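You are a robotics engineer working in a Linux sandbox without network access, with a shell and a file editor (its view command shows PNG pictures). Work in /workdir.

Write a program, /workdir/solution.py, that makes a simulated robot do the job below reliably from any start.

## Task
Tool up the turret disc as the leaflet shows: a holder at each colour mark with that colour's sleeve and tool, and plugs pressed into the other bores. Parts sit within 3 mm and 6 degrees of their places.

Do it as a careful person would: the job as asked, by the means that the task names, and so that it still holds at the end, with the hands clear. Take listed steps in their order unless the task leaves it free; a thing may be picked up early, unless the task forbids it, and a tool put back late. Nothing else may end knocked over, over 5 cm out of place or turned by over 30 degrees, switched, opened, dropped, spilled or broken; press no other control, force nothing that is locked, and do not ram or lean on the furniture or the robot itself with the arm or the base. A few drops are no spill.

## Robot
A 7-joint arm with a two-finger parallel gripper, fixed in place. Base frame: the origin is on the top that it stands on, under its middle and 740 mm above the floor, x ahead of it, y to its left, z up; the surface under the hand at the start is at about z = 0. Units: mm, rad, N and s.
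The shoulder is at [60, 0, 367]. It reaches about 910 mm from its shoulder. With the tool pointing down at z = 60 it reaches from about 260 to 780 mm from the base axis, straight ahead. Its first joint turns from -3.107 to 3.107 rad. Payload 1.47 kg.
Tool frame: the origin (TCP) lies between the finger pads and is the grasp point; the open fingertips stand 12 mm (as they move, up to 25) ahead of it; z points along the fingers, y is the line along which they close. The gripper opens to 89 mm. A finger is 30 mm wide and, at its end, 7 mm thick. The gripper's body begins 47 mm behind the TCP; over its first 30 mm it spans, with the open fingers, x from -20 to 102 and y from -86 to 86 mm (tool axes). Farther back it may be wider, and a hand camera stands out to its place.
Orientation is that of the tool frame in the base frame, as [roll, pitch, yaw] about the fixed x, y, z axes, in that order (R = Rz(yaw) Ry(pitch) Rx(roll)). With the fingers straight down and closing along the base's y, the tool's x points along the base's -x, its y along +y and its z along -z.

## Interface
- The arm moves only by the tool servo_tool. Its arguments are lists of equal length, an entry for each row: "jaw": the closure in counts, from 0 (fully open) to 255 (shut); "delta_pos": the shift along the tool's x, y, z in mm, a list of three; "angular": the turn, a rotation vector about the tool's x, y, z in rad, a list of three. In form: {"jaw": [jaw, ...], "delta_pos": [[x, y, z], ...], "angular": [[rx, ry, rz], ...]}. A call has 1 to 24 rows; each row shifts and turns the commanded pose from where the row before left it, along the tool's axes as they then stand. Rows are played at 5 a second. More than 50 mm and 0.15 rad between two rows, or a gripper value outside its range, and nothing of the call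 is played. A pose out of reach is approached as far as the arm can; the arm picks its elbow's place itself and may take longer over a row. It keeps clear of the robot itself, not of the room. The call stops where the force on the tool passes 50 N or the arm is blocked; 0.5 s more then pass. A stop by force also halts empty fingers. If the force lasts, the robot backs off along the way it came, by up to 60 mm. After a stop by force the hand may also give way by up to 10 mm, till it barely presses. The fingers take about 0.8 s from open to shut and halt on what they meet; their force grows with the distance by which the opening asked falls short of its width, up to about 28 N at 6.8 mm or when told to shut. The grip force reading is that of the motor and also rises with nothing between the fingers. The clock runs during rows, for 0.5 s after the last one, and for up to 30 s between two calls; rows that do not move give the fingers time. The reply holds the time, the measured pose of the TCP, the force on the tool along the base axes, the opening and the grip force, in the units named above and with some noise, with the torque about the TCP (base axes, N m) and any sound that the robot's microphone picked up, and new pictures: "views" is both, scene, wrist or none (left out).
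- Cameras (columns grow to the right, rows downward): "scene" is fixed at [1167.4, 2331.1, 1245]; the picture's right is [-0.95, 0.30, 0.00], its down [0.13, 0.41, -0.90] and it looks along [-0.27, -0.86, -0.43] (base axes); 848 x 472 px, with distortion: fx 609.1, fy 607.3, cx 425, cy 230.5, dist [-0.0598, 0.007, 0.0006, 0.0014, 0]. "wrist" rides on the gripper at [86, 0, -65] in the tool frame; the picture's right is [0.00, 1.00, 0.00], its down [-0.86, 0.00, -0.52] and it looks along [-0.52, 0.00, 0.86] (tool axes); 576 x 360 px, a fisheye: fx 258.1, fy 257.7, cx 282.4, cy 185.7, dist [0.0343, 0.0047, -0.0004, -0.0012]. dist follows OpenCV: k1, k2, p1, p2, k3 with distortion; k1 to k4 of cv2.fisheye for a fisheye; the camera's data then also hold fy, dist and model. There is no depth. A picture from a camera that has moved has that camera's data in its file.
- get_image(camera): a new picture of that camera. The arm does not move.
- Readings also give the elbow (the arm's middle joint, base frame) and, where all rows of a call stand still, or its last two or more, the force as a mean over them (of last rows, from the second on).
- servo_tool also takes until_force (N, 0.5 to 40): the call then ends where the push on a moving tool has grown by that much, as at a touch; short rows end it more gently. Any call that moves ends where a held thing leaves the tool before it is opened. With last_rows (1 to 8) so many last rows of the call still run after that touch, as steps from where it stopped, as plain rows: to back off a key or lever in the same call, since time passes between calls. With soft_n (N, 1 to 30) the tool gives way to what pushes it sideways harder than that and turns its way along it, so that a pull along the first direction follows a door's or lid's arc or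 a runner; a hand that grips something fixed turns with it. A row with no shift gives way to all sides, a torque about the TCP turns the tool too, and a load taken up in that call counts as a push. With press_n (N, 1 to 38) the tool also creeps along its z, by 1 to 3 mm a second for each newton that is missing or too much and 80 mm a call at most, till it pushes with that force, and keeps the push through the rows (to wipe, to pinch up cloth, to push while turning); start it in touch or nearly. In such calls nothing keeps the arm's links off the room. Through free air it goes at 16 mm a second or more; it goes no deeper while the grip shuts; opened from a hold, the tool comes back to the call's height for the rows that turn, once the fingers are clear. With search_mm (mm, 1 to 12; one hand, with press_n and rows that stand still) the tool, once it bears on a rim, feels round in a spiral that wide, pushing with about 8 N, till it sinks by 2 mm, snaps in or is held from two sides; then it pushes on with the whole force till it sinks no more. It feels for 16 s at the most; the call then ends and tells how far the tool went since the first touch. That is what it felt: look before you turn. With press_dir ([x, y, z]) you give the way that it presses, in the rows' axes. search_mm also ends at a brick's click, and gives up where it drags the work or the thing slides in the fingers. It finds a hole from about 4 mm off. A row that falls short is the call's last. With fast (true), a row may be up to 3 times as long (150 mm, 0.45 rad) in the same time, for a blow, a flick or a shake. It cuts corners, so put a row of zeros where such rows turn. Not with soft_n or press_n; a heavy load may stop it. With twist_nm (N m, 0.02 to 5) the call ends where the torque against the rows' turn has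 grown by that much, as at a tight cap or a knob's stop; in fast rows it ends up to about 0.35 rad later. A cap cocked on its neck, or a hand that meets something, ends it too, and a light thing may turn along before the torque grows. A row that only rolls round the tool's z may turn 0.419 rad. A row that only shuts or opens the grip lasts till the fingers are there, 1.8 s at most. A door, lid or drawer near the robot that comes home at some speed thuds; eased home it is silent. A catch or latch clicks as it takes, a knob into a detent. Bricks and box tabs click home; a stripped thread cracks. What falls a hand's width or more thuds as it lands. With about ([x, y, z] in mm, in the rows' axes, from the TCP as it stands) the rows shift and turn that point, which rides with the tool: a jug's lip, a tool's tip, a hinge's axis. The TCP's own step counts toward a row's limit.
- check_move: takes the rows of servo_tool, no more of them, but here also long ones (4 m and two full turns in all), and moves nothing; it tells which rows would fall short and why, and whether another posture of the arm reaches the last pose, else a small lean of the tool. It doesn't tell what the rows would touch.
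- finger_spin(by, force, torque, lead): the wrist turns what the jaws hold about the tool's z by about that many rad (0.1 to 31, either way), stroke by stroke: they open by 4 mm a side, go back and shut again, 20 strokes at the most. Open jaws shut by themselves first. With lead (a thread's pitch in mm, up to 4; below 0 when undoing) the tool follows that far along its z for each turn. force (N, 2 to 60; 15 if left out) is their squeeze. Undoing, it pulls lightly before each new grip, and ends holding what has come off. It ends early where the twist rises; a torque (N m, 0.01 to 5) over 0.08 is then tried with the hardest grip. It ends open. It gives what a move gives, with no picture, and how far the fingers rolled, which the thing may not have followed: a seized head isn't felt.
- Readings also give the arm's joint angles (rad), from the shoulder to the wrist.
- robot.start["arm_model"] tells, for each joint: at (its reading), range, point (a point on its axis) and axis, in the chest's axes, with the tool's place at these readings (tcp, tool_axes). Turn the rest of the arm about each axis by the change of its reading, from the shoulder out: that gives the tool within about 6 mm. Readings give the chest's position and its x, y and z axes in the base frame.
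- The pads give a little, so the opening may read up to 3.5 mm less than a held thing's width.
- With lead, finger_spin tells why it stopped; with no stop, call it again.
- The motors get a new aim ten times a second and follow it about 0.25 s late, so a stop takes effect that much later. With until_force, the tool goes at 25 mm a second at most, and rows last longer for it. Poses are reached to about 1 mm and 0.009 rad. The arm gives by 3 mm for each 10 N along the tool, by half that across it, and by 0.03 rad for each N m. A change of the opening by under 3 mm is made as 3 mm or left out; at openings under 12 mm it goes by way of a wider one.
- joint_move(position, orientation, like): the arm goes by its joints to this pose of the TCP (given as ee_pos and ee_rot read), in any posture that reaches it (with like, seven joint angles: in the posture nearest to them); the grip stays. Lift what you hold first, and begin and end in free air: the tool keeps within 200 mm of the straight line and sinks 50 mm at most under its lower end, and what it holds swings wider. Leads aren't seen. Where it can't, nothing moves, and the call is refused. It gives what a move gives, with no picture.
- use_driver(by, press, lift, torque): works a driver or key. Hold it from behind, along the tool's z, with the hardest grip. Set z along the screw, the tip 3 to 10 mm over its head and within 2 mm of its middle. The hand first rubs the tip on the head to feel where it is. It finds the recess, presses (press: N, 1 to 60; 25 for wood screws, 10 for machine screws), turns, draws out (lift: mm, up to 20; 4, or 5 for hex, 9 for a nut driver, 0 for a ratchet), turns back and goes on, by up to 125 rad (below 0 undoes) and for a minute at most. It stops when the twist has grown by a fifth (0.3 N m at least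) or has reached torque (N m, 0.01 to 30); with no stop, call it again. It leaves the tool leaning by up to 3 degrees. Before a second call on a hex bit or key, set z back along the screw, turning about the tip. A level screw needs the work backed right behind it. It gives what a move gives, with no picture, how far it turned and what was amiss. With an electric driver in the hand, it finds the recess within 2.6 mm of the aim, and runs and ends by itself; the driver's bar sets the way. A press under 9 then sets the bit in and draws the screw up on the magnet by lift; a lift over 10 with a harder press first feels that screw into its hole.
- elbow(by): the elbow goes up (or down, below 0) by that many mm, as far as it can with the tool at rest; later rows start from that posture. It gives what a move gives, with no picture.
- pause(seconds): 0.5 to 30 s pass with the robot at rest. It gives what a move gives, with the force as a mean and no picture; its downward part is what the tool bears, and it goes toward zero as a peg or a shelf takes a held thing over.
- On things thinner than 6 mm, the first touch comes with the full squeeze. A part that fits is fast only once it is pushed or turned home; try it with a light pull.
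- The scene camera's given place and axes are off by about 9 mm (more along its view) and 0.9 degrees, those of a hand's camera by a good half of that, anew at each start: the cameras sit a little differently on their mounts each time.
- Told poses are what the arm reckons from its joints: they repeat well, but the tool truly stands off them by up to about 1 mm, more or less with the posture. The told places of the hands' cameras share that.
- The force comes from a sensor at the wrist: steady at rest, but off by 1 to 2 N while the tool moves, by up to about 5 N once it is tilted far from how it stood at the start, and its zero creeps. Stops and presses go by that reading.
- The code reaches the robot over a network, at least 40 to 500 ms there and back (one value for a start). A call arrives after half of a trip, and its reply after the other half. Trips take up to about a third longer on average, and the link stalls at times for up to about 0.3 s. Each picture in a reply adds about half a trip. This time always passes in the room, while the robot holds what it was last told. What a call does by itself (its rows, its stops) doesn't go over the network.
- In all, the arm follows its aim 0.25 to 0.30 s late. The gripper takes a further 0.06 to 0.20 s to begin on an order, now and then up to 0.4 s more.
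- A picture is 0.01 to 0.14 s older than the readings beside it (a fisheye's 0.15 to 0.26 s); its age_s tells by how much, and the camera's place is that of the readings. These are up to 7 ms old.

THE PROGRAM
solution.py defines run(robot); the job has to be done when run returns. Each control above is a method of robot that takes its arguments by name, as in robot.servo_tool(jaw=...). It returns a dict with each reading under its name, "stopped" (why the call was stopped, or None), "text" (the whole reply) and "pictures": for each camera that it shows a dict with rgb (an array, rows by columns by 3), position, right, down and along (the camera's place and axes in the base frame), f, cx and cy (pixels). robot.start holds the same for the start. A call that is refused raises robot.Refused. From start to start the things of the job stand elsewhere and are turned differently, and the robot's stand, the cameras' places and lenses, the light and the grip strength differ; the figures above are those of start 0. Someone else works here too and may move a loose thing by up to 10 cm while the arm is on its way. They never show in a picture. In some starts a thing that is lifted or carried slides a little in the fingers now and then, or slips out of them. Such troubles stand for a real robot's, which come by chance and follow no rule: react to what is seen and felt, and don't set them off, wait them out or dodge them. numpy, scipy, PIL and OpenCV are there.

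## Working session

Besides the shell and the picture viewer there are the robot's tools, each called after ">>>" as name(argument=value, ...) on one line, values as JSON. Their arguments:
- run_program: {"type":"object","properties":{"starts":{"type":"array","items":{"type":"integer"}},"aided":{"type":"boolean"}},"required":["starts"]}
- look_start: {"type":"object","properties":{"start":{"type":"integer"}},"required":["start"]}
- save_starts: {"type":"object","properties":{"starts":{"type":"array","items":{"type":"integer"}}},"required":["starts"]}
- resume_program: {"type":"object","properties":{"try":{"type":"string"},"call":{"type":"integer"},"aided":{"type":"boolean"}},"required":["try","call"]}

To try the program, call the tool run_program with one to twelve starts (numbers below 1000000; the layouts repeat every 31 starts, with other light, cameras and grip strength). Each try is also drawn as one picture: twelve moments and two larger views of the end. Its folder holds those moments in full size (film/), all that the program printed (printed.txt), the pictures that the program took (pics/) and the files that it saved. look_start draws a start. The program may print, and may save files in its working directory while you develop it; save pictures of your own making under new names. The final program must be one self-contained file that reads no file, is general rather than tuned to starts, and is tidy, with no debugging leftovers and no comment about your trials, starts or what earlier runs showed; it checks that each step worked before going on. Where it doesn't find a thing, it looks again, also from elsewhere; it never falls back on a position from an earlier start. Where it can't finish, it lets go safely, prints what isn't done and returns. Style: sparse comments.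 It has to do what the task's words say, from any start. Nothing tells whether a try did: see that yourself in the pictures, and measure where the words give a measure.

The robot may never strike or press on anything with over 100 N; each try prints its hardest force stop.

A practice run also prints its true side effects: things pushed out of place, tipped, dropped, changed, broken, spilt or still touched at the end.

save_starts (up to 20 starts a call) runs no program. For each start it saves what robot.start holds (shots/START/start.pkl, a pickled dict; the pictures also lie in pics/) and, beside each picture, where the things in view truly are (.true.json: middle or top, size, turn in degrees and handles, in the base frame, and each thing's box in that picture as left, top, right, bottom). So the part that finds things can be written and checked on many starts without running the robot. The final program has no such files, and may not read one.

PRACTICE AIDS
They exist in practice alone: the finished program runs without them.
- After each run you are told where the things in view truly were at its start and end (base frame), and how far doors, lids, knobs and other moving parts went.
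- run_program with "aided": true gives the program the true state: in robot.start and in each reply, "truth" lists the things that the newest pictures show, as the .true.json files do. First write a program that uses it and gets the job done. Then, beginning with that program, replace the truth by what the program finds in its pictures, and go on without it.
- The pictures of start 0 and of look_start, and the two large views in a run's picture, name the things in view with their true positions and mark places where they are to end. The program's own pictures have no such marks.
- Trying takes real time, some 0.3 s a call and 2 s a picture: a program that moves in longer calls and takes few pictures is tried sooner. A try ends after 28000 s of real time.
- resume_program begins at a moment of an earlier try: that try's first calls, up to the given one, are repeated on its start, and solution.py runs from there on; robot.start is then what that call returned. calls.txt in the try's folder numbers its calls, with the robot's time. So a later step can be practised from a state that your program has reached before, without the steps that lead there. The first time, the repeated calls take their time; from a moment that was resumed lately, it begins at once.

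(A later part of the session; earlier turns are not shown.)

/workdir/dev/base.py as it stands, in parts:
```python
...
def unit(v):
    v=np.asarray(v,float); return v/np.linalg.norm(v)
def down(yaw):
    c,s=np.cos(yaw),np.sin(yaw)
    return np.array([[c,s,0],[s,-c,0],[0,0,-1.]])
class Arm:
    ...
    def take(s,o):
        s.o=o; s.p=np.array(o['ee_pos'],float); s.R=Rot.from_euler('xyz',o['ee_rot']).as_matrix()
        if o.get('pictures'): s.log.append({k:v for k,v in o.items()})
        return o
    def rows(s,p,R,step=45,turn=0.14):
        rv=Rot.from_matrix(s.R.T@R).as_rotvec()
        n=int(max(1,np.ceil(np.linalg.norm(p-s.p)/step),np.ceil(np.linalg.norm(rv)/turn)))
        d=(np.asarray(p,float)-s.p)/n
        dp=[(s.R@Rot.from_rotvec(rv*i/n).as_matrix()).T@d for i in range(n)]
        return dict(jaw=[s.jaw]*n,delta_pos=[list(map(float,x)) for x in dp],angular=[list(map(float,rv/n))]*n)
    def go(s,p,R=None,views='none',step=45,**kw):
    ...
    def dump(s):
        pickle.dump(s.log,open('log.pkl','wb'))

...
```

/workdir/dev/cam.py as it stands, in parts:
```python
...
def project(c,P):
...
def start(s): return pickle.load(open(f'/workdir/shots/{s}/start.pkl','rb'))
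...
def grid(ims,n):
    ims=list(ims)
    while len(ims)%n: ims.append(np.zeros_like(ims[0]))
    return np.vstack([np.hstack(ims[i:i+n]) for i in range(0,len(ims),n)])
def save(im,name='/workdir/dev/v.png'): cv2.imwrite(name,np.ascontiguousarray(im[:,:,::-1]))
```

View /workdir/dev/v.png

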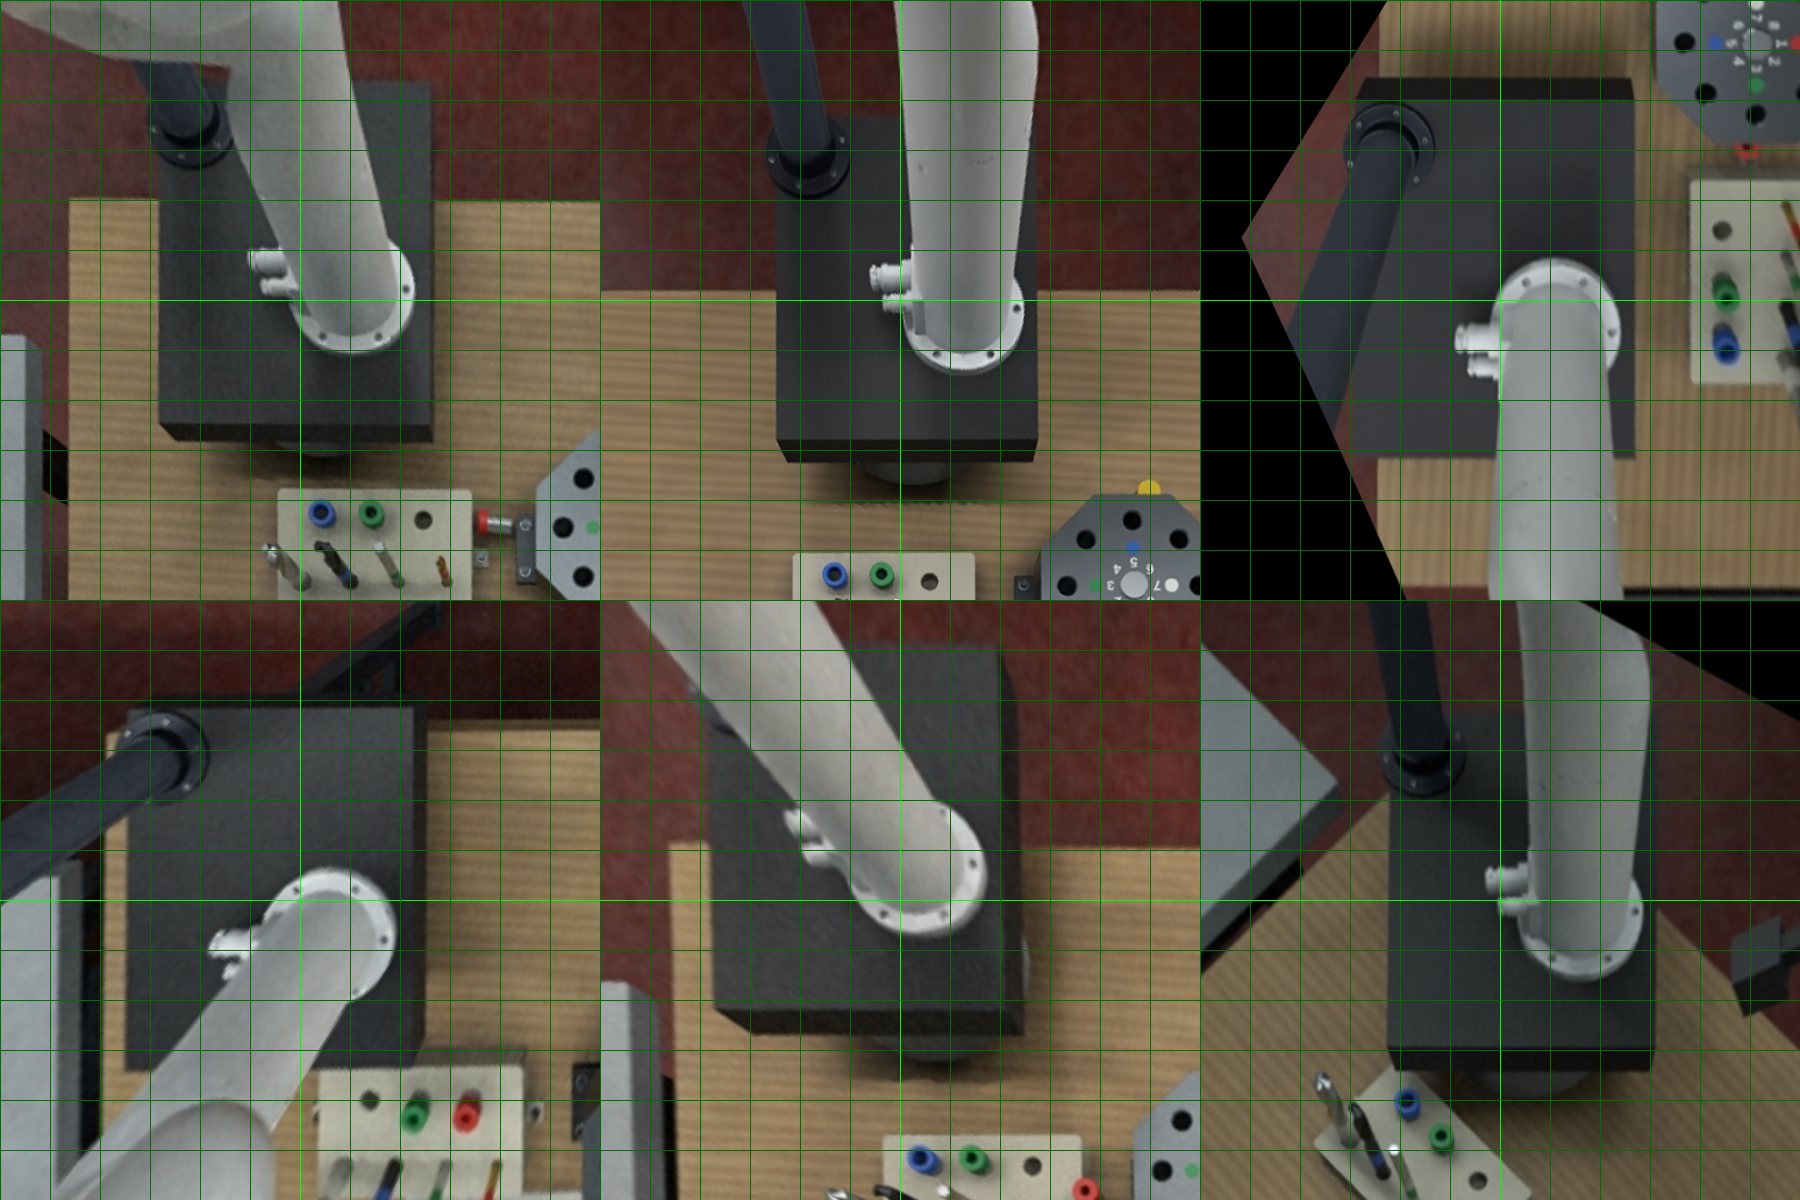

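```bash
cd /workdir; cat dev/base.py > solution.py; cat >> solution.py <<'E'

def run(robot):
    a=Arm(robot)
    c=robot.start['pictures']['scene']
    p=np.array([400,130,260.])
    d=c['position']-p; ang=np.arctan2(d[1],d[0])
    for yaw,jaw in [(ang+np.pi,0),(ang+np.pi,130),(ang+np.pi,200),(ang+np.pi,255),(ang+np.pi/2,130)]:
        a.jaw=jaw
        a.go(p,down(yaw))
        o=a.take(robot.servo_tool(jaw=[jaw]*5,delta_pos=[[0,0,0]]*5,angular=[[0,0,0]]*5,views='both')); print(jaw,o['width'],o['ee_pos'],o['ee_rot'],o['grasp_force'])
    for j in range(0,256,25):
        o=robot.servo_tool(jaw=[j]*3,delta_pos=[[0,0,0]]*3,angular=[[0,0,0]]*3,views='wrist'); a.take(o); print(j,o['width'],o['grasp_force'],o['time'])
    print(o['text'])
    for tgt in [(147,-126,40),(108,-165,40),(186,-87,40),(179,-165,40),(160,-143,40),(10,-193,40),(-129,-144,40),(243,-35,40)]:
        for yaw in range(-180,180,45):
            R=down(np.radians(yaw))
            s=Arm(robot); s.p,s.R=a.p,a.R
            s.jaw=130
            r1=s.rows(np.array([300,-150,260.]),R,1000,4); s.p=np.array([300,-150,260.]); s.R=R
            r2=s.rows(np.array([tgt[0],tgt[1],200.]),R,1000,4); s.p=np.array([tgt[0],tgt[1],200.])
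            r3=s.rows(np.array(tgt,float),R,1000,4)
            o=robot.check_move(**{k:r1[k]+r2[k]+r3[k] for k in r1})
            print(tgt,yaw,o['text'][:330].replace('\n',' | '))
    a.dump()
E
```

```text
(no output)
```

>>> run_program(starts=[11])

```text
start 11: the program ran to its end; ended at 61 s after 85 calls; force stops 0; side effects: none; picture: runs/005_start11/film.png
truly, at the start (base frame, mm): tool holder middle [728.0, 348.0, 36.0], turned -131.0 degrees; red sleeve middle [289.0, -24.0, 19.0], turned 75.0 degrees; spot drill middle [326.0, -117.0, 51.0], turned -135.0 degrees; tool holder middle [534.0, 220.0, 36.0], turned 73.0 degrees; green sleeve middle [218.0, -126.0, 25.0], turned -135.0 degrees; reamer middle [287.0, -156.0, 66.0], turned -135.0 degrees; tool holder middle [711.0, 209.0, 42.0], turned -135.0 degrees; blue sleeve middle [179.0, -165.0, 25.0], turned -135.0 degrees; twist drill middle [248.0, -195.0, 69.0], turned -135.0 degrees; tool holder middle [654.0, 152.0, 42.0], turned -135.0 degrees; core drill middle [209.0, -234.0, 61.0], turned -135.0 degrees; blanking plug middle [506.0, 447.0, 12.0], turned -169.0 degrees; blanking plug middle [605.0, 336.0, 12.0], turned -94.0 degrees; blanking plug middle [398.0, 371.0, 12.0], turned 122.0 degrees; blanking plug middle [430.0, 257.0, 12.0], turned 14.0 degrees; leaflet middle [523.0, -174.0, 133.0], turned -133.0 degrees
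truly, at the end (base frame, mm): tool holder middle [728.0, 348.0, 36.0], turned -131.0 degrees; red sleeve middle [289.0, -24.0, 19.0], turned 75.0 degrees; spot drill middle [326.0, -117.0, 51.0], turned -135.0 degrees; tool holder middle [534.0, 220.0, 36.0], turned 73.0 degrees; green sleeve middle [218.0, -126.0, 25.0], turned -135.0 degrees; reamer middle [287.0, -156.0, 66.0], turned -135.0 degrees; tool holder middle [711.0, 209.0, 42.0], turned -135.0 degrees; blue sleeve middle [179.0, -165.0, 25.0], turned -135.0 degrees; twist drill middle [248.0, -195.0, 69.0], turned -135.0 degrees; tool holder middle [654.0, 152.0, 42.0], turned -135.0 degrees; core drill middle [209.0, -234.0, 61.0], turned -135.0 degrees; blanking plug middle [506.0, 447.0, 12.0], turned -169.0 degrees; blanking plug middle [605.0, 336.0, 12.0], turned -94.0 degrees; blanking plug middle [398.0, 371.0, 12.0], turned 122.0 degrees; blanking plug middle [430.0, 257.0, 12.0], turned 14.0 degrees; leaflet middle [523.0, -174.0, 133.0], turned -133.0 degrees
e; it does with the tool turned by [0.524, 0.0, 0.0] rad about the base axes)
(-129, -144, 40) -90 would fall short: row 1, 2, 3 (row 1: joint 2, 7 at its end (1 is at the shoulder); short by 144.0 mm and 0.541 rad; no clear posture reaches the last pose from here; it does with the tool turned by [0.192, 0.192, 0.0] rad about the base axes)
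(-129, -144, 40) -45 would fall short: row 1, 2, 3 (row 1: joint 2, 7 at its end (1 is at the shoulder); short by 188.0 mm and 1.204 rad; no clear posture reaches the last pose from here)
(-129, -144, 40) 0 would fall short: row 1, 2, 3 (row 1: joint 2, 7 at its end (1 is at the shoulder); short by 213.0 mm and 1.937 rad; no clear posture reaches the last pose from here)
(-129, -144, 40) 45 would fall short: row 2, 3 (row 2: the arm would meet the robot's body; short by 205.0 mm and 0.0 rad; no clear posture reaches the last pose from here; it does with the tool turned by [0.367, -0.367, 0.0] rad about the base axes)
(-129, -144, 40) 90 would fall short: row 2, 3 (row 2: the arm would meet the robot's body; short by 253.0 mm and 0.0 rad; no clear posture reaches the last pose from here; it does with the tool turned by [0.524, 0.0, 0.0] rad about the base axes)
(-129, -144, 40) 135 would fall short: row 2, 3 (row 2: the arm would meet the robot's body; short by 200.0 mm and 0.0 rad; no clear posture reaches the last pose from here)
(243, -35, 40) -180 would fall short: row 3 (row 3: the arm would meet the robot's body; short by 36.0 mm and 0.0 rad; no clear posture reaches the last pose from here; it does with the tool turned by [-0.192, 0.192, 0.0] rad about the base axes)
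(243, -35, 40) -135 would fall short: row 1, 2, 3 (row 1: joint 2, 7 at its end (1 is at the shoulder); short by 55.0 mm and 0.052 rad; another posture of the arm reaches the last pose)
(243, -35, 40) -90 would fall short: row 1, 2, 3 (row 1: joint 2, 7 at its end (1 is at the shoulder); short by 144.0 mm and 0.541 rad; another posture of the arm reaches the last pose)
(243, -35, 40) -45 would fall short: row 1, 2, 3 (row 1: joint 2, 7 at its end (1 is at the shoulder); short by 188.0 mm and 1.204 rad; another posture of the arm reaches the last pose)
(243, -35, 40) 0 would fall short: row 1, 2, 3 (row 1: joint 2, 7 at its end (1 is at the shoulder); short by 213.0 mm and 1.937 rad; another posture of the arm reaches the last pose)
(243, -35, 40) 45 every row is in reach
(243, -35, 40) 90 every row is in reach
(243, -35, 40) 135 every row is in reach
```

```bash
cd /workdir; head -30 runs/005_start11/printed.txt | cut -c1-200; grep '^(' runs/005_start11/printed.txt | sed -e 's/would fall short: //; s/(1 is at the shoulder)//; s/about the base axes//; s/no clear posture reaches the last pose from here/NOPOST/; s/another posture of the arm reaches the last pose/OTHERPOST/; s/the arm would meet the robot.s body/BODY/; s/it does with the tool turned by/lean/; s/row 1, 2, 3 (row 1: joint 2, 7 at its end ; short by [0-9.]* mm and [0-9.]* rad/J7/' | cut -c1-150
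python3 - <<'E'
import sys; sys.path.insert(0,'dev')
from cam import *
from scipy.spatial.transform import Rotation as Rot
L=pickle.load(open('runs/005_start11/log.pkl','rb'))
ims=[]
for o in L[1:6]:
    c=o['pictures']['scene']; R=Rot.from_euler('xyz',o['ee_rot']).as_matrix(); p=np.array(o['ee_pos'])
    ax=R[:,1] if len(ims)<4 else R[:,0]
    U,V=np.meshgrid(np.arange(-140,140,.5),np.arange(-230,50,.5))
    P=p+U[...,None]*ax+V[...,None]*R[:,2]
    uv=project(c,P).astype(np.float32)
    im=cv2.remap(c['rgb'],uv[...,0],uv[...,1],cv2.INTER_LINEAR)
    im=(255*(im/255)**0.6).astype(np.uint8)
    for x in range(-140,141,20): cv2.line(im,(280+2*x,0),(280+2*x,560),(0,255,0) if x==0 else (0,150,0),1)
    for x in range(-220,51,20): cv2.line(im,(0,460+2*x),(560,460+2*x),(0,255,0) if x==0 else (0,150,0),1)
    ims.append(im)
save(grid(ims,3))
E
```

```text
0 88.8 [417.6, 113.2, 292.3] [-3.141, -0.004, -1.824] 0.0
130 43.2 [416.7, 114.0, 292.2] [-3.142, -0.004, -1.819] 0.1
200 19.2 [416.1, 115.0, 292.4] [3.141, -0.004, -1.812] 0.1
255 0.0 [414.8, 115.6, 292.4] [3.141, -0.004, -1.812] 20.3
130 43.6 [399.6, 129.9, 260.2] [-3.142, -0.008, -2.69] 0.0
0 88.8 0.1 22.6
25 80.0 0.1 24.5
50 72.0 0.1 26.3
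75 62.8 0.2 28.1
100 54.0 0.1 29.9
125 44.8 0.1 31.6
150 36.8 0.0 33.5
175 28.0 0.1 35.2
200 18.8 0.1 37.0
225 10.8 0.1 38.7
250 2.0 0.1 40.7
time: 40.7
ee_pos: [399.4, 130.0, 260.8]
ee_rot: [-3.135, -0.007, -2.688]
contact_force: [0.3, -0.1, 0.2]
mean force: [0.13, -0.1, 0.17]
moment: [0.01, 0.05, 0.01]
width: 2.0
grasp_force: 0.1
joint angles: [2.112, -1.696, -1.105, 2.379, -1.311, 1.991, -2.222]
elbow: [251.1, -227.9, 352.9]
joints allow a turn about the tool's z of: [6.109, -0.873]
chest position: [-0.1, 0.0, 367.1]
chest axes: [[1.0, 0.0, 0.0], [0.0, 1.0, 0.0], [0.0, 0.0, 1.0]]
(147, -126, 40) -180 would fall short: row 2, 3 (row 2: joint 2, 7 at its end (1 is at the shoulder); short by 17.0 mm and 0.0 rad; no clear posture reaches the last pose from here; it does with the t
(147, -126, 40) -180 row 2, 3 (row 2: joint 2, 7 at its end ; short by 17.0 mm and 0.0 rad; NOPOST; lean [0.0, 0.524, 0.0] rad )
(147, -126, 40) -135 J7; NOPOST)
(147, -126, 40) -90 J7; NOPOST)
(147, -126, 40) -45 J7; NOPOST; lean [0.0, 0.524, 0.0] rad )
(147, -126, 40) 0 J7; NOPOST; lean [0.0, 0.262, 0.0] rad )
(147, -126, 40) 45 row 3 (row 3: joint 2, 4 at its end ; short by 141.0 mm and 0.0 rad; NOPOST)
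(147, -126, 40) 90 row 3 (row 3: joint 2, 4 at its end ; short by 141.0 mm and 0.0 rad; NOPOST)
(147, -126, 40) 135 row 2, 3 (row 2: BODY; short by 34.0 mm and 0.0 rad; NOPOST; lean [0.367, 0.367, 0.0] rad )
(108, -165, 40) -180 row 2, 3 (row 2: joint 2, 7 at its end ; short by 61.0 mm and 0.0 rad; NOPOST; lean [0.524, 0.0, 0.0] rad )
(108, -165, 40) -135 J7; NOPOST; lean [0.262, 0.0, 0.0] rad )
(108, -165, 40) -90 J7; OTHERPOST)
(108, -165, 40) -45 J7; NOPOST; lean [0.262, 0.0, 0.0] rad )
(108, -165, 40) 0 J7; NOPOST; lean [0.524, 0.0, 0.0] rad )
(108, -165, 40) 45 row 3 (row 3: joint 4 at its end ; short by 90.0 mm and 0.0 rad; NOPOST; lean [0.367, 0.367, 0.0] rad )
(108, -165, 40) 90 row 2, 3 (row 2: BODY; short by 5.0 mm and 0.0 rad; NOPOST; lean [0.192, 0.192, 0.0] rad )
(108, -165, 40) 135 row 3 (row 3: joint 4 at its end ; short by 90.0 mm and 0.0 rad; NOPOST; lean [0.367, 0.367, 0.0] rad )
(186, -87, 40) -180 row 3 (row 3: joint 2, 4 at its end ; short by 141.0 mm and 0.0 rad; NOPOST; lean [0.0, 0.262, 0.0] rad )
(186, -87, 40) -135 J7; NOPOST; lean [-0.192, 0.192, 0.0] rad )
(186, -87, 40) -90 J7; NOPOST; lean [-0.192, 0.192, 0.0] rad )
(186, -87, 40) -45 J7; OTHERPOST)
(186, -87, 40) 0 J7; OTHERPOST)
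(186, -87, 40) 45 row 3 (row 3: joint 2, 4 at its end ; short by 141.0 mm and 0.0 rad; OTHERPOST)
(186, -87, 40) 90 row 3 (row 3: joint 2, 4 at its end ; short by 141.0 mm and 0.0 rad; NOPOST; lean [0.0, 0.262, 0.0] rad )
(186, -87, 40) 135 row 2, 3 (row 2: BODY; short by 24.0 mm and 0.0 rad; NOPOST; lean [0.0, 0.524, 0.0] rad )
(179, -165, 40) -180 row 3 (row 3: joint 2, 7 at its end ; short by 151.0 mm and 0.0 rad; OTHERPOST)
(179, -165, 40) -135 J7; OTHERPOST)
(179, -165, 40) -90 J7; OTHERPOST)
(179, -165, 40) -45 J7; OTHERPOST)
(179, -165, 40) 0 J7; OTHERPOST)
(179, -165, 40) 45 row 3 (row 3: BODY; short by 25.0 mm and 0.0 rad; NOPOST; lean [0.192, 0.192, 0.0] rad )
(179, -165, 40) 90 every row is in reach
(179, -165, 40) 135 every row is in reach
(160, -143, 40) -180 row 2, 3 (row 2: joint 2, 7 at its end ; short by 8.0 mm and 0.0 rad; NOPOST; lean [-0.192, 0.192, 0.0] rad )
(160, -143, 40) -135 J7; NOPOST; lean [0.0, 0.524, 0.0] rad )
(160, -143, 40) -90 J7; NOPOST; lean [0.192, 0.192, 0.0] rad )
(160, -143, 40) -45 J7; OTHERPOST)
(160, -143, 40) 0 J7; NOPOST; lean [0.262, 0.0, 0.0] rad )
(160, -143, 40) 45 row 3 (row 3: BODY; short by 90.0 mm and 0.0 rad; NOPOST; lean [0.0, 0.524, 0.0] rad )
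(160, -143, 40) 90 row 3 (row 3: BODY; short by 90.0 mm and 0.0 rad; NOPOST; lean [0.0, 0.524, 0.0] rad )
(160, -143, 40) 135 row 3 (row 3: BODY; short by 113.0 mm and 0.0 rad; NOPOST; lean [0.0, 0.262, 0.0] rad )
(10, -193, 40) -180 row 2, 3 (row 2: joint 2, 7 at its end ; short by 157.0 mm and 0.0 rad; OTHERPOST)
(10, -193, 40) -135 J7; OTHERPOST)
(10, -193, 40) -90 J7; OTHERPOST)
(10, -193, 40) -45 J7; OTHERPOST)
(10, -193, 40) 0 J7; OTHERPOST)
(10, -193, 40) 45 row 2, 3 (row 2: BODY; short by 37.0 mm and 0.0 rad; NOPOST; lean [0.192, 0.192, 0.0] rad )
(10, -193, 40) 90 row 2, 3 (row 2: BODY; short by 34.0 mm and 0.0 rad; NOPOST; lean [0.192, 0.192, 0.0] rad )
(10, -193, 40) 135 row 2, 3 (row 2: BODY; short by 37.0 mm and 0.0 rad; NOPOST; lean [0.0, 0.262, 0.0] rad )
(-129, -144, 40) -180 row 2, 3 (row 2: joint 2, 7 at its end ; short by 282.0 mm and 0.0 rad; NOPOST)
(-129, -144, 40) -135 J7; NOPOST; lean [0.524, 0.0, 0.0] rad )
(-129, -144, 40) -90 J7; NOPOST; lean [0.192, 0.192, 0.0] rad )
(-129, -144, 40) -45 J7; NOPOST)
(-129, -144, 40) 0 J7; NOPOST)
(-129, -144, 40) 45 row 2, 3 (row 2: BODY; short by 205.0 mm and 0.0 rad; NOPOST; lean [0.367, -0.367, 0.0] rad )
(-129, -144, 40) 90 row 2, 3 (row 2: BODY; short by 253.0 mm and 0.0 rad; NOPOST; lean [0.524, 0.0, 0.0] rad )
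(-129, -144, 40) 135 row 2, 3 (row 2: BODY; short by 200.0 mm and 0.0 rad; NOPOST)
(243, -35, 40) -180 row 3 (row 3: BODY; short by 36.0 mm and 0.0 rad; NOPOST; lean [-0.192, 0.192, 0.0] rad )
(243, -35, 40) -135 J7; OTHERPOST)
(243, -35, 40) -90 J7; OTHERPOST)
(243, -35, 40) -45 J7; OTHERPOST)
(243, -35, 40) 0 J7; OTHERPOST)
(243, -35, 40) 45 every row is in reach
(243, -35, 40) 90 every row is in reach
(243, -35, 40) 135 every row is in reach
```

View /workdir/dev/v.png

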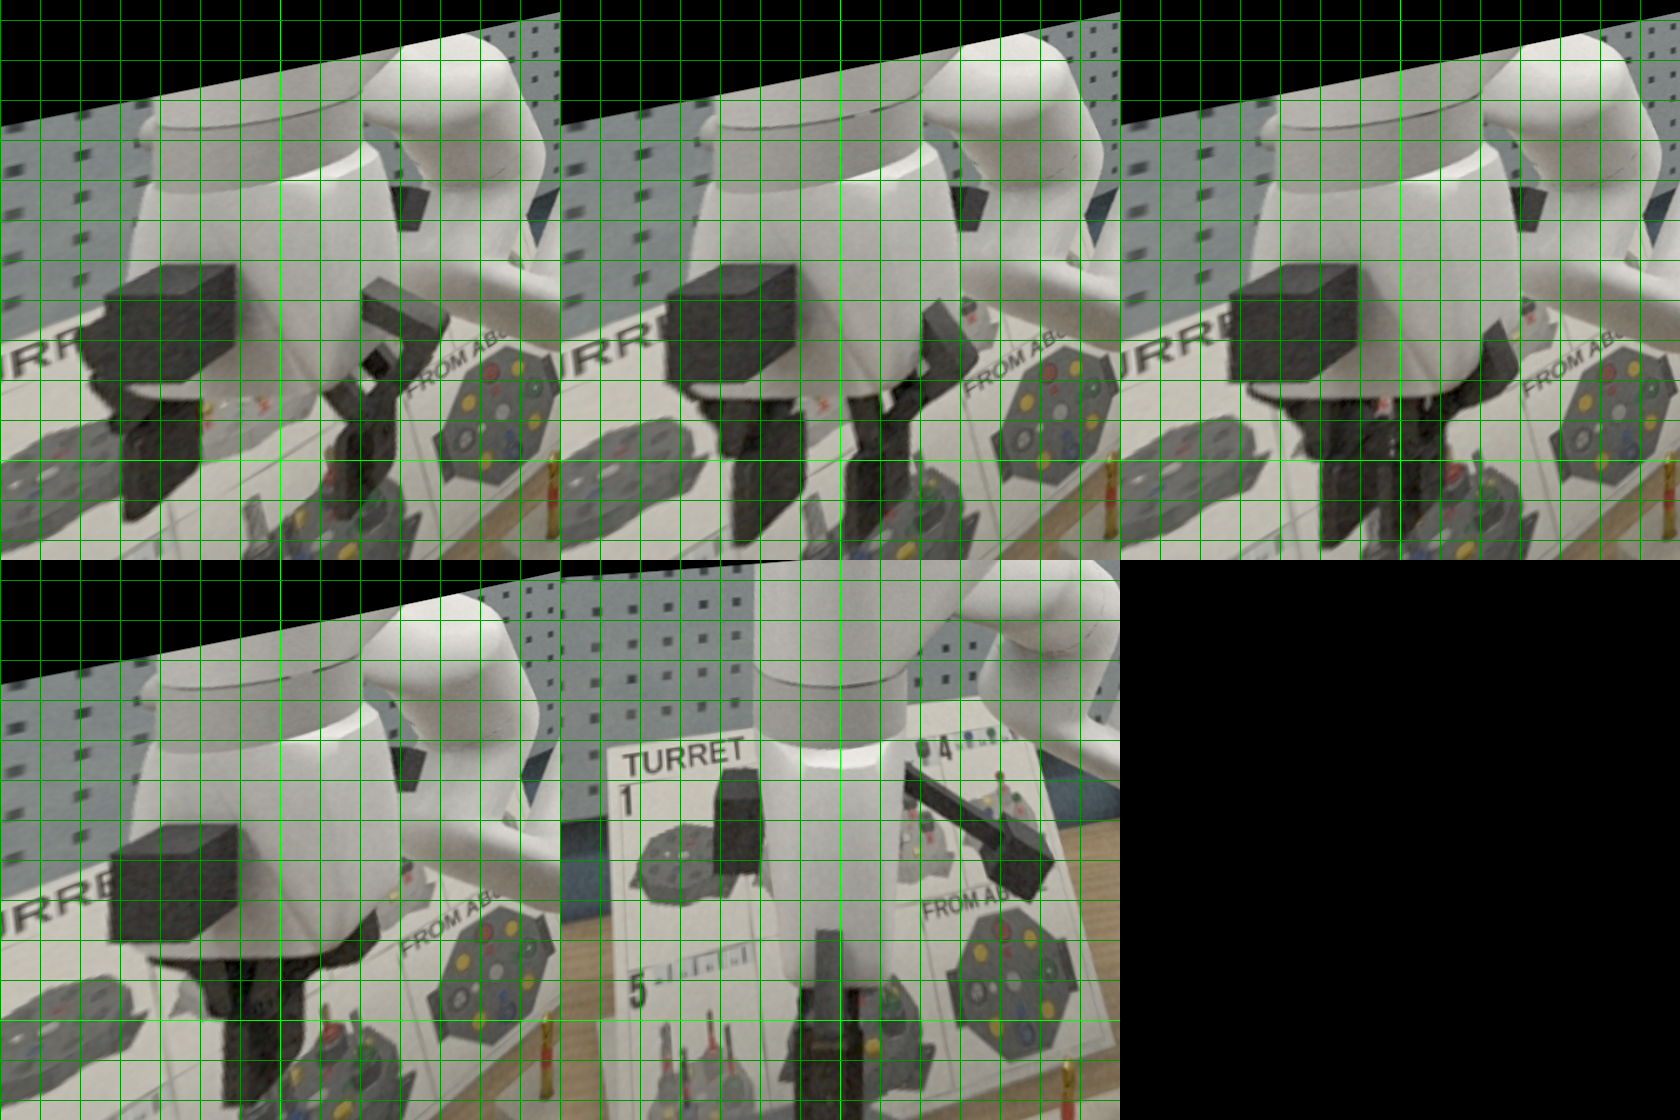

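```bash
cd /workdir
cat >> dev/base.py <<'E'

def rodrigues(w,t):
    K=np.array([[0,-w[2],w[1]],[w[2],0,-w[0]],[-w[1],w[0],0]])
    return np.eye(3)+np.sin(t)[:,None,None]*K+(1-np.cos(t))[:,None,None]*(K@K)
class Kin:
    def __init__(s,start):
        m=start['arm_model']; c=np.array(start['chest position'])
        s.at=np.array(m['at']); s.lo,s.hi=np.array(m['range']).T
        s.pt=np.array(m['point'])+c; s.ax=np.array([unit(a) for a in m['axis']])
        s.tcp=np.array(m['tcp'])+c; s.R0=Rot.from_matrix(np.array(m['tool_axes']).T).as_matrix()
    def fk(s,q):
        q=np.atleast_2d(q); n=len(q); R=np.tile(np.eye(3),(n,1,1)); t=np.zeros((n,3)); P=[];A=[]
        for i in range(7):
            P.append(R@s.pt[i]+t); A.append(R@s.ax[i])
            R=R@rodrigues(s.ax[i],q[:,i]-s.at[i]); t=P[-1]-R@s.pt[i]
        return R@s.tcp+t,R@s.R0,np.stack(P,1),np.stack(A,1)
    def ik(s,p,R,q,it=60,pull=0.1):
        q=np.array(np.atleast_2d(q),float)
        for k in range(it):
            t,Rq,P,A=s.fk(q)
            e=np.concatenate([(p-t)/300,Rot.from_matrix(R@Rq.transpose(0,2,1)).as_rotvec()],1)
            J=np.concatenate([np.cross(A,t[:,None]-P)/300,A],2).transpose(0,2,1)
            Ji=J.transpose(0,2,1)@np.linalg.inv(J@J.transpose(0,2,1)+1e-4*np.eye(6))
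            g=np.zeros_like(q); g[:,2]=-q[:,2]*pull*(k<it-8)
            d=(Ji@(e-(J@g[...,None])[...,0])[...,None])[...,0]+g
            d*=np.minimum(1,0.4/np.maximum(np.abs(d).max(1,keepdims=True),1e-9))
            q=np.clip(q+d,s.lo+0.03,s.hi-0.03)
        return q,np.linalg.norm(e,axis=1)
def seed(p,R):
    j1=np.arctan2(p[1],p[0]-60); yaw=np.arctan2(R[1,0],R[0,0])
    return np.array([j1,0,0,2.2,0,1.0,(j1-yaw+np.pi)%(2*np.pi)-np.pi])
def jm(a,k,p,R,q0=None):
    p=np.array(p,float)
    q,e=k.ik(p,R,seed(p,R) if q0 is None else q0)
    t=a.o['time']
    o=a.take(a.r.joint_move(position=list(map(float,p)),orientation=list(map(float,Rot.from_matrix(R).as_euler('xyz'))),like=list(map(float,q[0]))))
    print('jm',p.round(),e.round(3),q[0].round(2),np.round(o['joint angles'],2),o['stopped'],np.round(a.p-p,1),round(o['time']-t,1))
    return o
def snap(a,cam='wrist'):
    return a.take(a.r.servo_tool(jaw=[a.jaw]*2,delta_pos=[[0,0,0]]*2,angular=[[0,0,0]]*2,views=cam))
E
cat dev/base.py > solution.py; cat >> solution.py <<'E'

def run(robot):
    a=Arm(robot); k=Kin(robot.start)
    print(k.fk(robot.start['joint angles'])[:2], a.p, a.R)
    o=robot.get_image(camera='wrist'); print({x:y for x,y in o.items() if x!='pictures'})
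    for p,yaw in [((400,100,380),0),((350,-100,330),-20),((260,-200,300),-45),((230,-200,220),-45),((150,-260,220),-70),((310,-110,220),-20),((290,0,170),0),((330,120,200),20),
                  ((400,30,200),90),((400,30,200),135),((400,30,200),-90),((400,30,200),-135),((400,30,130),135),((580,200,200),0),((580,200,200),100),((400,330,150),40)]:
        try: jm(a,k,p,down(np.radians(yaw)))
        except robot.Refused as e: print('refused',p,e); continue
        o=snap(a)
        print('   fk err',(k.fk(o['joint angles'])[0]-a.p).round(1))
    print(o['text'])
    a.dump()
E
```

```text
(no output)
```

>>> run_program(starts=[25])

```text
start 25: the program ran to its end; ended at 57 s after 33 calls; force stops 0; side effects: none; picture: runs/006_start25/film.png
truly, at the start (base frame, mm): tool holder middle [587.0, 262.0, 42.0], turned -135.0 degrees; red sleeve middle [190.0, 92.0, 19.0], turned 113.0 degrees; spot drill middle [255.0, -117.0, 51.0], turned -135.0 degrees; tool holder middle [531.0, 205.0, 42.0], turned -135.0 degrees; green sleeve middle [147.0, -126.0, 25.0], turned -135.0 degrees; reamer middle [216.0, -156.0, 66.0], turned -135.0 degrees; tool holder middle [640.0, 209.0, 42.0], turned -135.0 degrees; blue sleeve middle [108.0, -165.0, 25.0], turned -135.0 degrees; twist drill middle [177.0, -195.0, 69.0], turned -135.0 degrees; tool holder middle [656.0, 130.0, 36.0], turned -85.0 degrees; core drill middle [138.0, -234.0, 61.0], turned -135.0 degrees; blanking plug middle [344.0, 396.0, 12.0], turned 124.0 degrees; blanking plug middle [353.0, 304.0, 12.0], turned 110.0 degrees; blanking plug middle [411.0, 335.0, 12.0], turned 136.0 degrees; blanking plug middle [490.0, 276.0, 12.0], turned -73.0 degrees; leaflet middle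 [529.0, -186.0, 133.0], turned -150.0 degrees
truly, at the end (base frame, mm): tool holder middle [587.0, 262.0, 42.0], turned -135.0 degrees; red sleeve middle [190.0, 92.0, 19.0], turned 113.0 degrees; spot drill middle [255.0, -117.0, 51.0], turned -135.0 degrees; tool holder middle [531.0, 205.0, 42.0], turned -135.0 degrees; green sleeve middle [147.0, -126.0, 25.0], turned -135.0 degrees; reamer middle [216.0, -156.0, 66.0], turned -135.0 degrees; tool holder middle [640.0, 209.0, 42.0], turned -135.0 degrees; blue sleeve middle [108.0, -165.0, 25.0], turned -135.0 degrees; twist drill middle [177.0, -195.0, 69.0], turned -135.0 degrees; tool holder middle [656.0, 130.0, 36.0], turned -85.0 degrees; core drill middle [138.0, -234.0, 61.0], turned -135.0 degrees; blanking plug middle [344.0, 396.0, 12.0], turned 124.0 degrees; blanking plug middle [353.0, 304.0, 12.0], turned 110.0 degrees; blanking plug middle [411.0, 335.0, 12.0], turned 136.0 degrees; blanking plug middle [490.0, 276.0, 12.0], turned -73.0 degrees
  0.84 -0.08] None [-0.2  0.1 -0.1] 1.2
   fk err [[ 0.7 -0.   0.2]]
jm [ 150. -260.  220.] [0.] [-1.24 -0.53 -0.    2.86  0.    0.81 -0.02] [-1.21 -0.53 -0.03  2.86 -0.02  0.81 -0.  ] None [-0.6 -0.1  0. ] 1.3
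   fk err [[0.8 0.2 0.2]]
jm [ 310. -110.  220.] [0.] [-0.42 -0.54 -0.    2.87  0.    0.81 -0.07] [-0.41 -0.53 -0.01  2.86 -0.    0.82 -0.06] None [0.6 0.1 0. ] 1.8
   fk err [[0.1 0.2 0. ]]
jm [290.   0. 170.] [0.] [-0.   -0.58 -0.    3.07  0.    0.66 -0.  ] [-0.   -0.58  0.    3.06 -0.    0.66  0.  ] None [-0.1  0.  -0.1] 1.4
   fk err [[1.  0.5 0.3]]
jm [330. 120. 200.] [0.] [ 0.42 -0.38 -0.    2.82  0.    0.7   0.07] [ 0.4  -0.38  0.02  2.82  0.01  0.7   0.06] None [0.5 0.7 0.8] 1.4
   fk err [[1.2 0.3 0.3]]
jm [400.  30. 200.] [0.] [ 0.09 -0.21 -0.    2.67  0.    0.68 -1.48] [ 0.12 -0.21 -0.04  2.68 -0.01  0.68 -1.47] None [0.5 0.  0. ] 2.6
   fk err [[ 0.1  0.2 -0.1]]
jm [400.  30. 200.] [0.] [ 0.09 -0.21 -0.    2.67  0.    0.68 -2.27] [ 0.15 -0.21 -0.06  2.67 -0.02  0.68 -2.26] None [ 0.1  0.5 -0.1] 1.8
   fk err [[ 0.4  0.2 -0.1]]
jm [400.  30. 200.] [0.] [ 0.09 -0.21 -0.    2.67  0.    0.68  1.66] [ 0.08 -0.21  0.01  2.68  0.    0.68  1.66] None [ 0.  -0.1 -0.3] 5.3
   fk err [[-0.8  0.1 -0.7]]
jm [400.  30. 200.] [0.] [ 0.09 -0.21 -0.    2.67  0.    0.68  2.44] [ 0.04 -0.21  0.04  2.68  0.01  0.68  2.44] None [ 0.   0.4 -0.4] 1.8
   fk err [[-0.4  0.1 -0.5]]
jm [400.  30. 130.] [0.] [ 0.09  0.01 -0.    2.71  0.    0.41 -2.27] [ 0.22  0.01 -0.13  2.71  0.    0.42 -2.27] None [-0.1  0.   0.3] 6.1
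   fk err [[-0.1  0.2 -0.2]]
jm [580. 200. 200.] [0.] [ 0.37  0.43 -0.    1.85 -0.    0.86  0.37] [ 0.37  0.43  0.    1.85 -0.    0.86  0.37] None [ 0.2 -0.1  0.3] 3.8
   fk err [[-0.1  0.3 -0.2]]
jm [580. 200. 200.] [0.] [ 0.37  0.43 -0.    1.85 -0.    0.86 -1.38] [ 0.32  0.44  0.05  1.85 -0.03  0.86 -1.36] None [-0.1  0.  -0.3] 2.8
   fk err [[ 0.8 -0.4 -0.5]]
jm [400. 330. 150.] [0.] [ 0.77  0.3  -0.    2.23 -0.    0.62  0.07] [ 0.77  0.3   0.    2.23 -0.01  0.62  0.08] None [-0.2  0.2  0.3] 2.5
   fk err [[1.  0.5 0.8]]
time: 57.2
ee_pos: [400.0, 330.2, 150.2]
ee_rot: [3.138, 0.0, 0.697]
contact_force: [0.5, 0.0, 0.0]
mean force: [0.57, -0.01, 0.02]
moment: [0.02, 0.07, 0.0]
width: 88.8
grasp_force: 0.1
joint angles: [0.771, 0.298, 0.0, 2.225, -0.005, 0.616, 0.08]
elbow: [158.0, 95.0, 631.9]
joints allow a turn about the tool's z of: [3.665, -3.84]
chest position: [0.2, 0.2, 367.0]
chest axes: [[1.0, 0.0, 0.0], [0.0, 1.0, 0.0], [0.0, 0.0, 1.0]]
```

```bash
cd /workdir; head -12 runs/006_start25/printed.txt | cut -c1-400; python3 - <<'E'
import sys; sys.path.insert(0,'dev')
from cam import *
L=pickle.load(open('runs/006_start25/log.pkl','rb'))
ims=[o['pictures']['wrist']['rgb'] for o in L[1:]]
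save(grid([ims[i] for i in [0,2,3,4,5,6,7,8,12,13,14,15]],3))
E
```

```text
(array([[400.29009387, 134.68850566, 354.79691621]]), array([[[-9.99998624e-01, -1.17621480e-03,  1.16962030e-03],
        [-1.17517017e-03,  9.99998910e-01,  8.93426419e-04],
        [-1.17066989e-03,  8.92050687e-04, -9.99998917e-01]]])) [400.1 134.3 354.7] [[-9.99999824e-01 -5.92653451e-04 -3.51238236e-07]
 [-5.92653555e-04  9.99999649e-01  5.92653451e-04]
 [ 2.64697796e-23  5.92653555e-04 -9.99999824e-01]]
{'stopped': None, 'text': 'taken', 'taken': ''}
jm [400. 100. 380.] [0.] [ 0.29 -0.42 -0.    2.3   0.    1.27  0.29] [ 0.3  -0.42 -0.01  2.3  -0.01  1.27  0.29] None [-0.5  0.2  0.2] 4.0
   fk err [[0.5 0.4 0.5]]
jm [ 350. -100.  330.] [0.] [-0.33 -0.57 -0.    2.55  0.    1.16  0.02] [-0.33 -0.57 -0.01  2.55 -0.    1.16  0.02] None [ 0.1 -0.6 -0.4] 1.7
   fk err [[ 0.   0.2 -0.2]]
jm [ 260. -200.  300.] [0.] [-0.79 -0.64 -0.    2.68  0.    1.1  -0.  ] [-0.78 -0.64 -0.    2.68 -0.    1.1   0.  ] None [-0.4  0.  -0.5] 1.4
   fk err [[0.5 0.2 0.2]]
```

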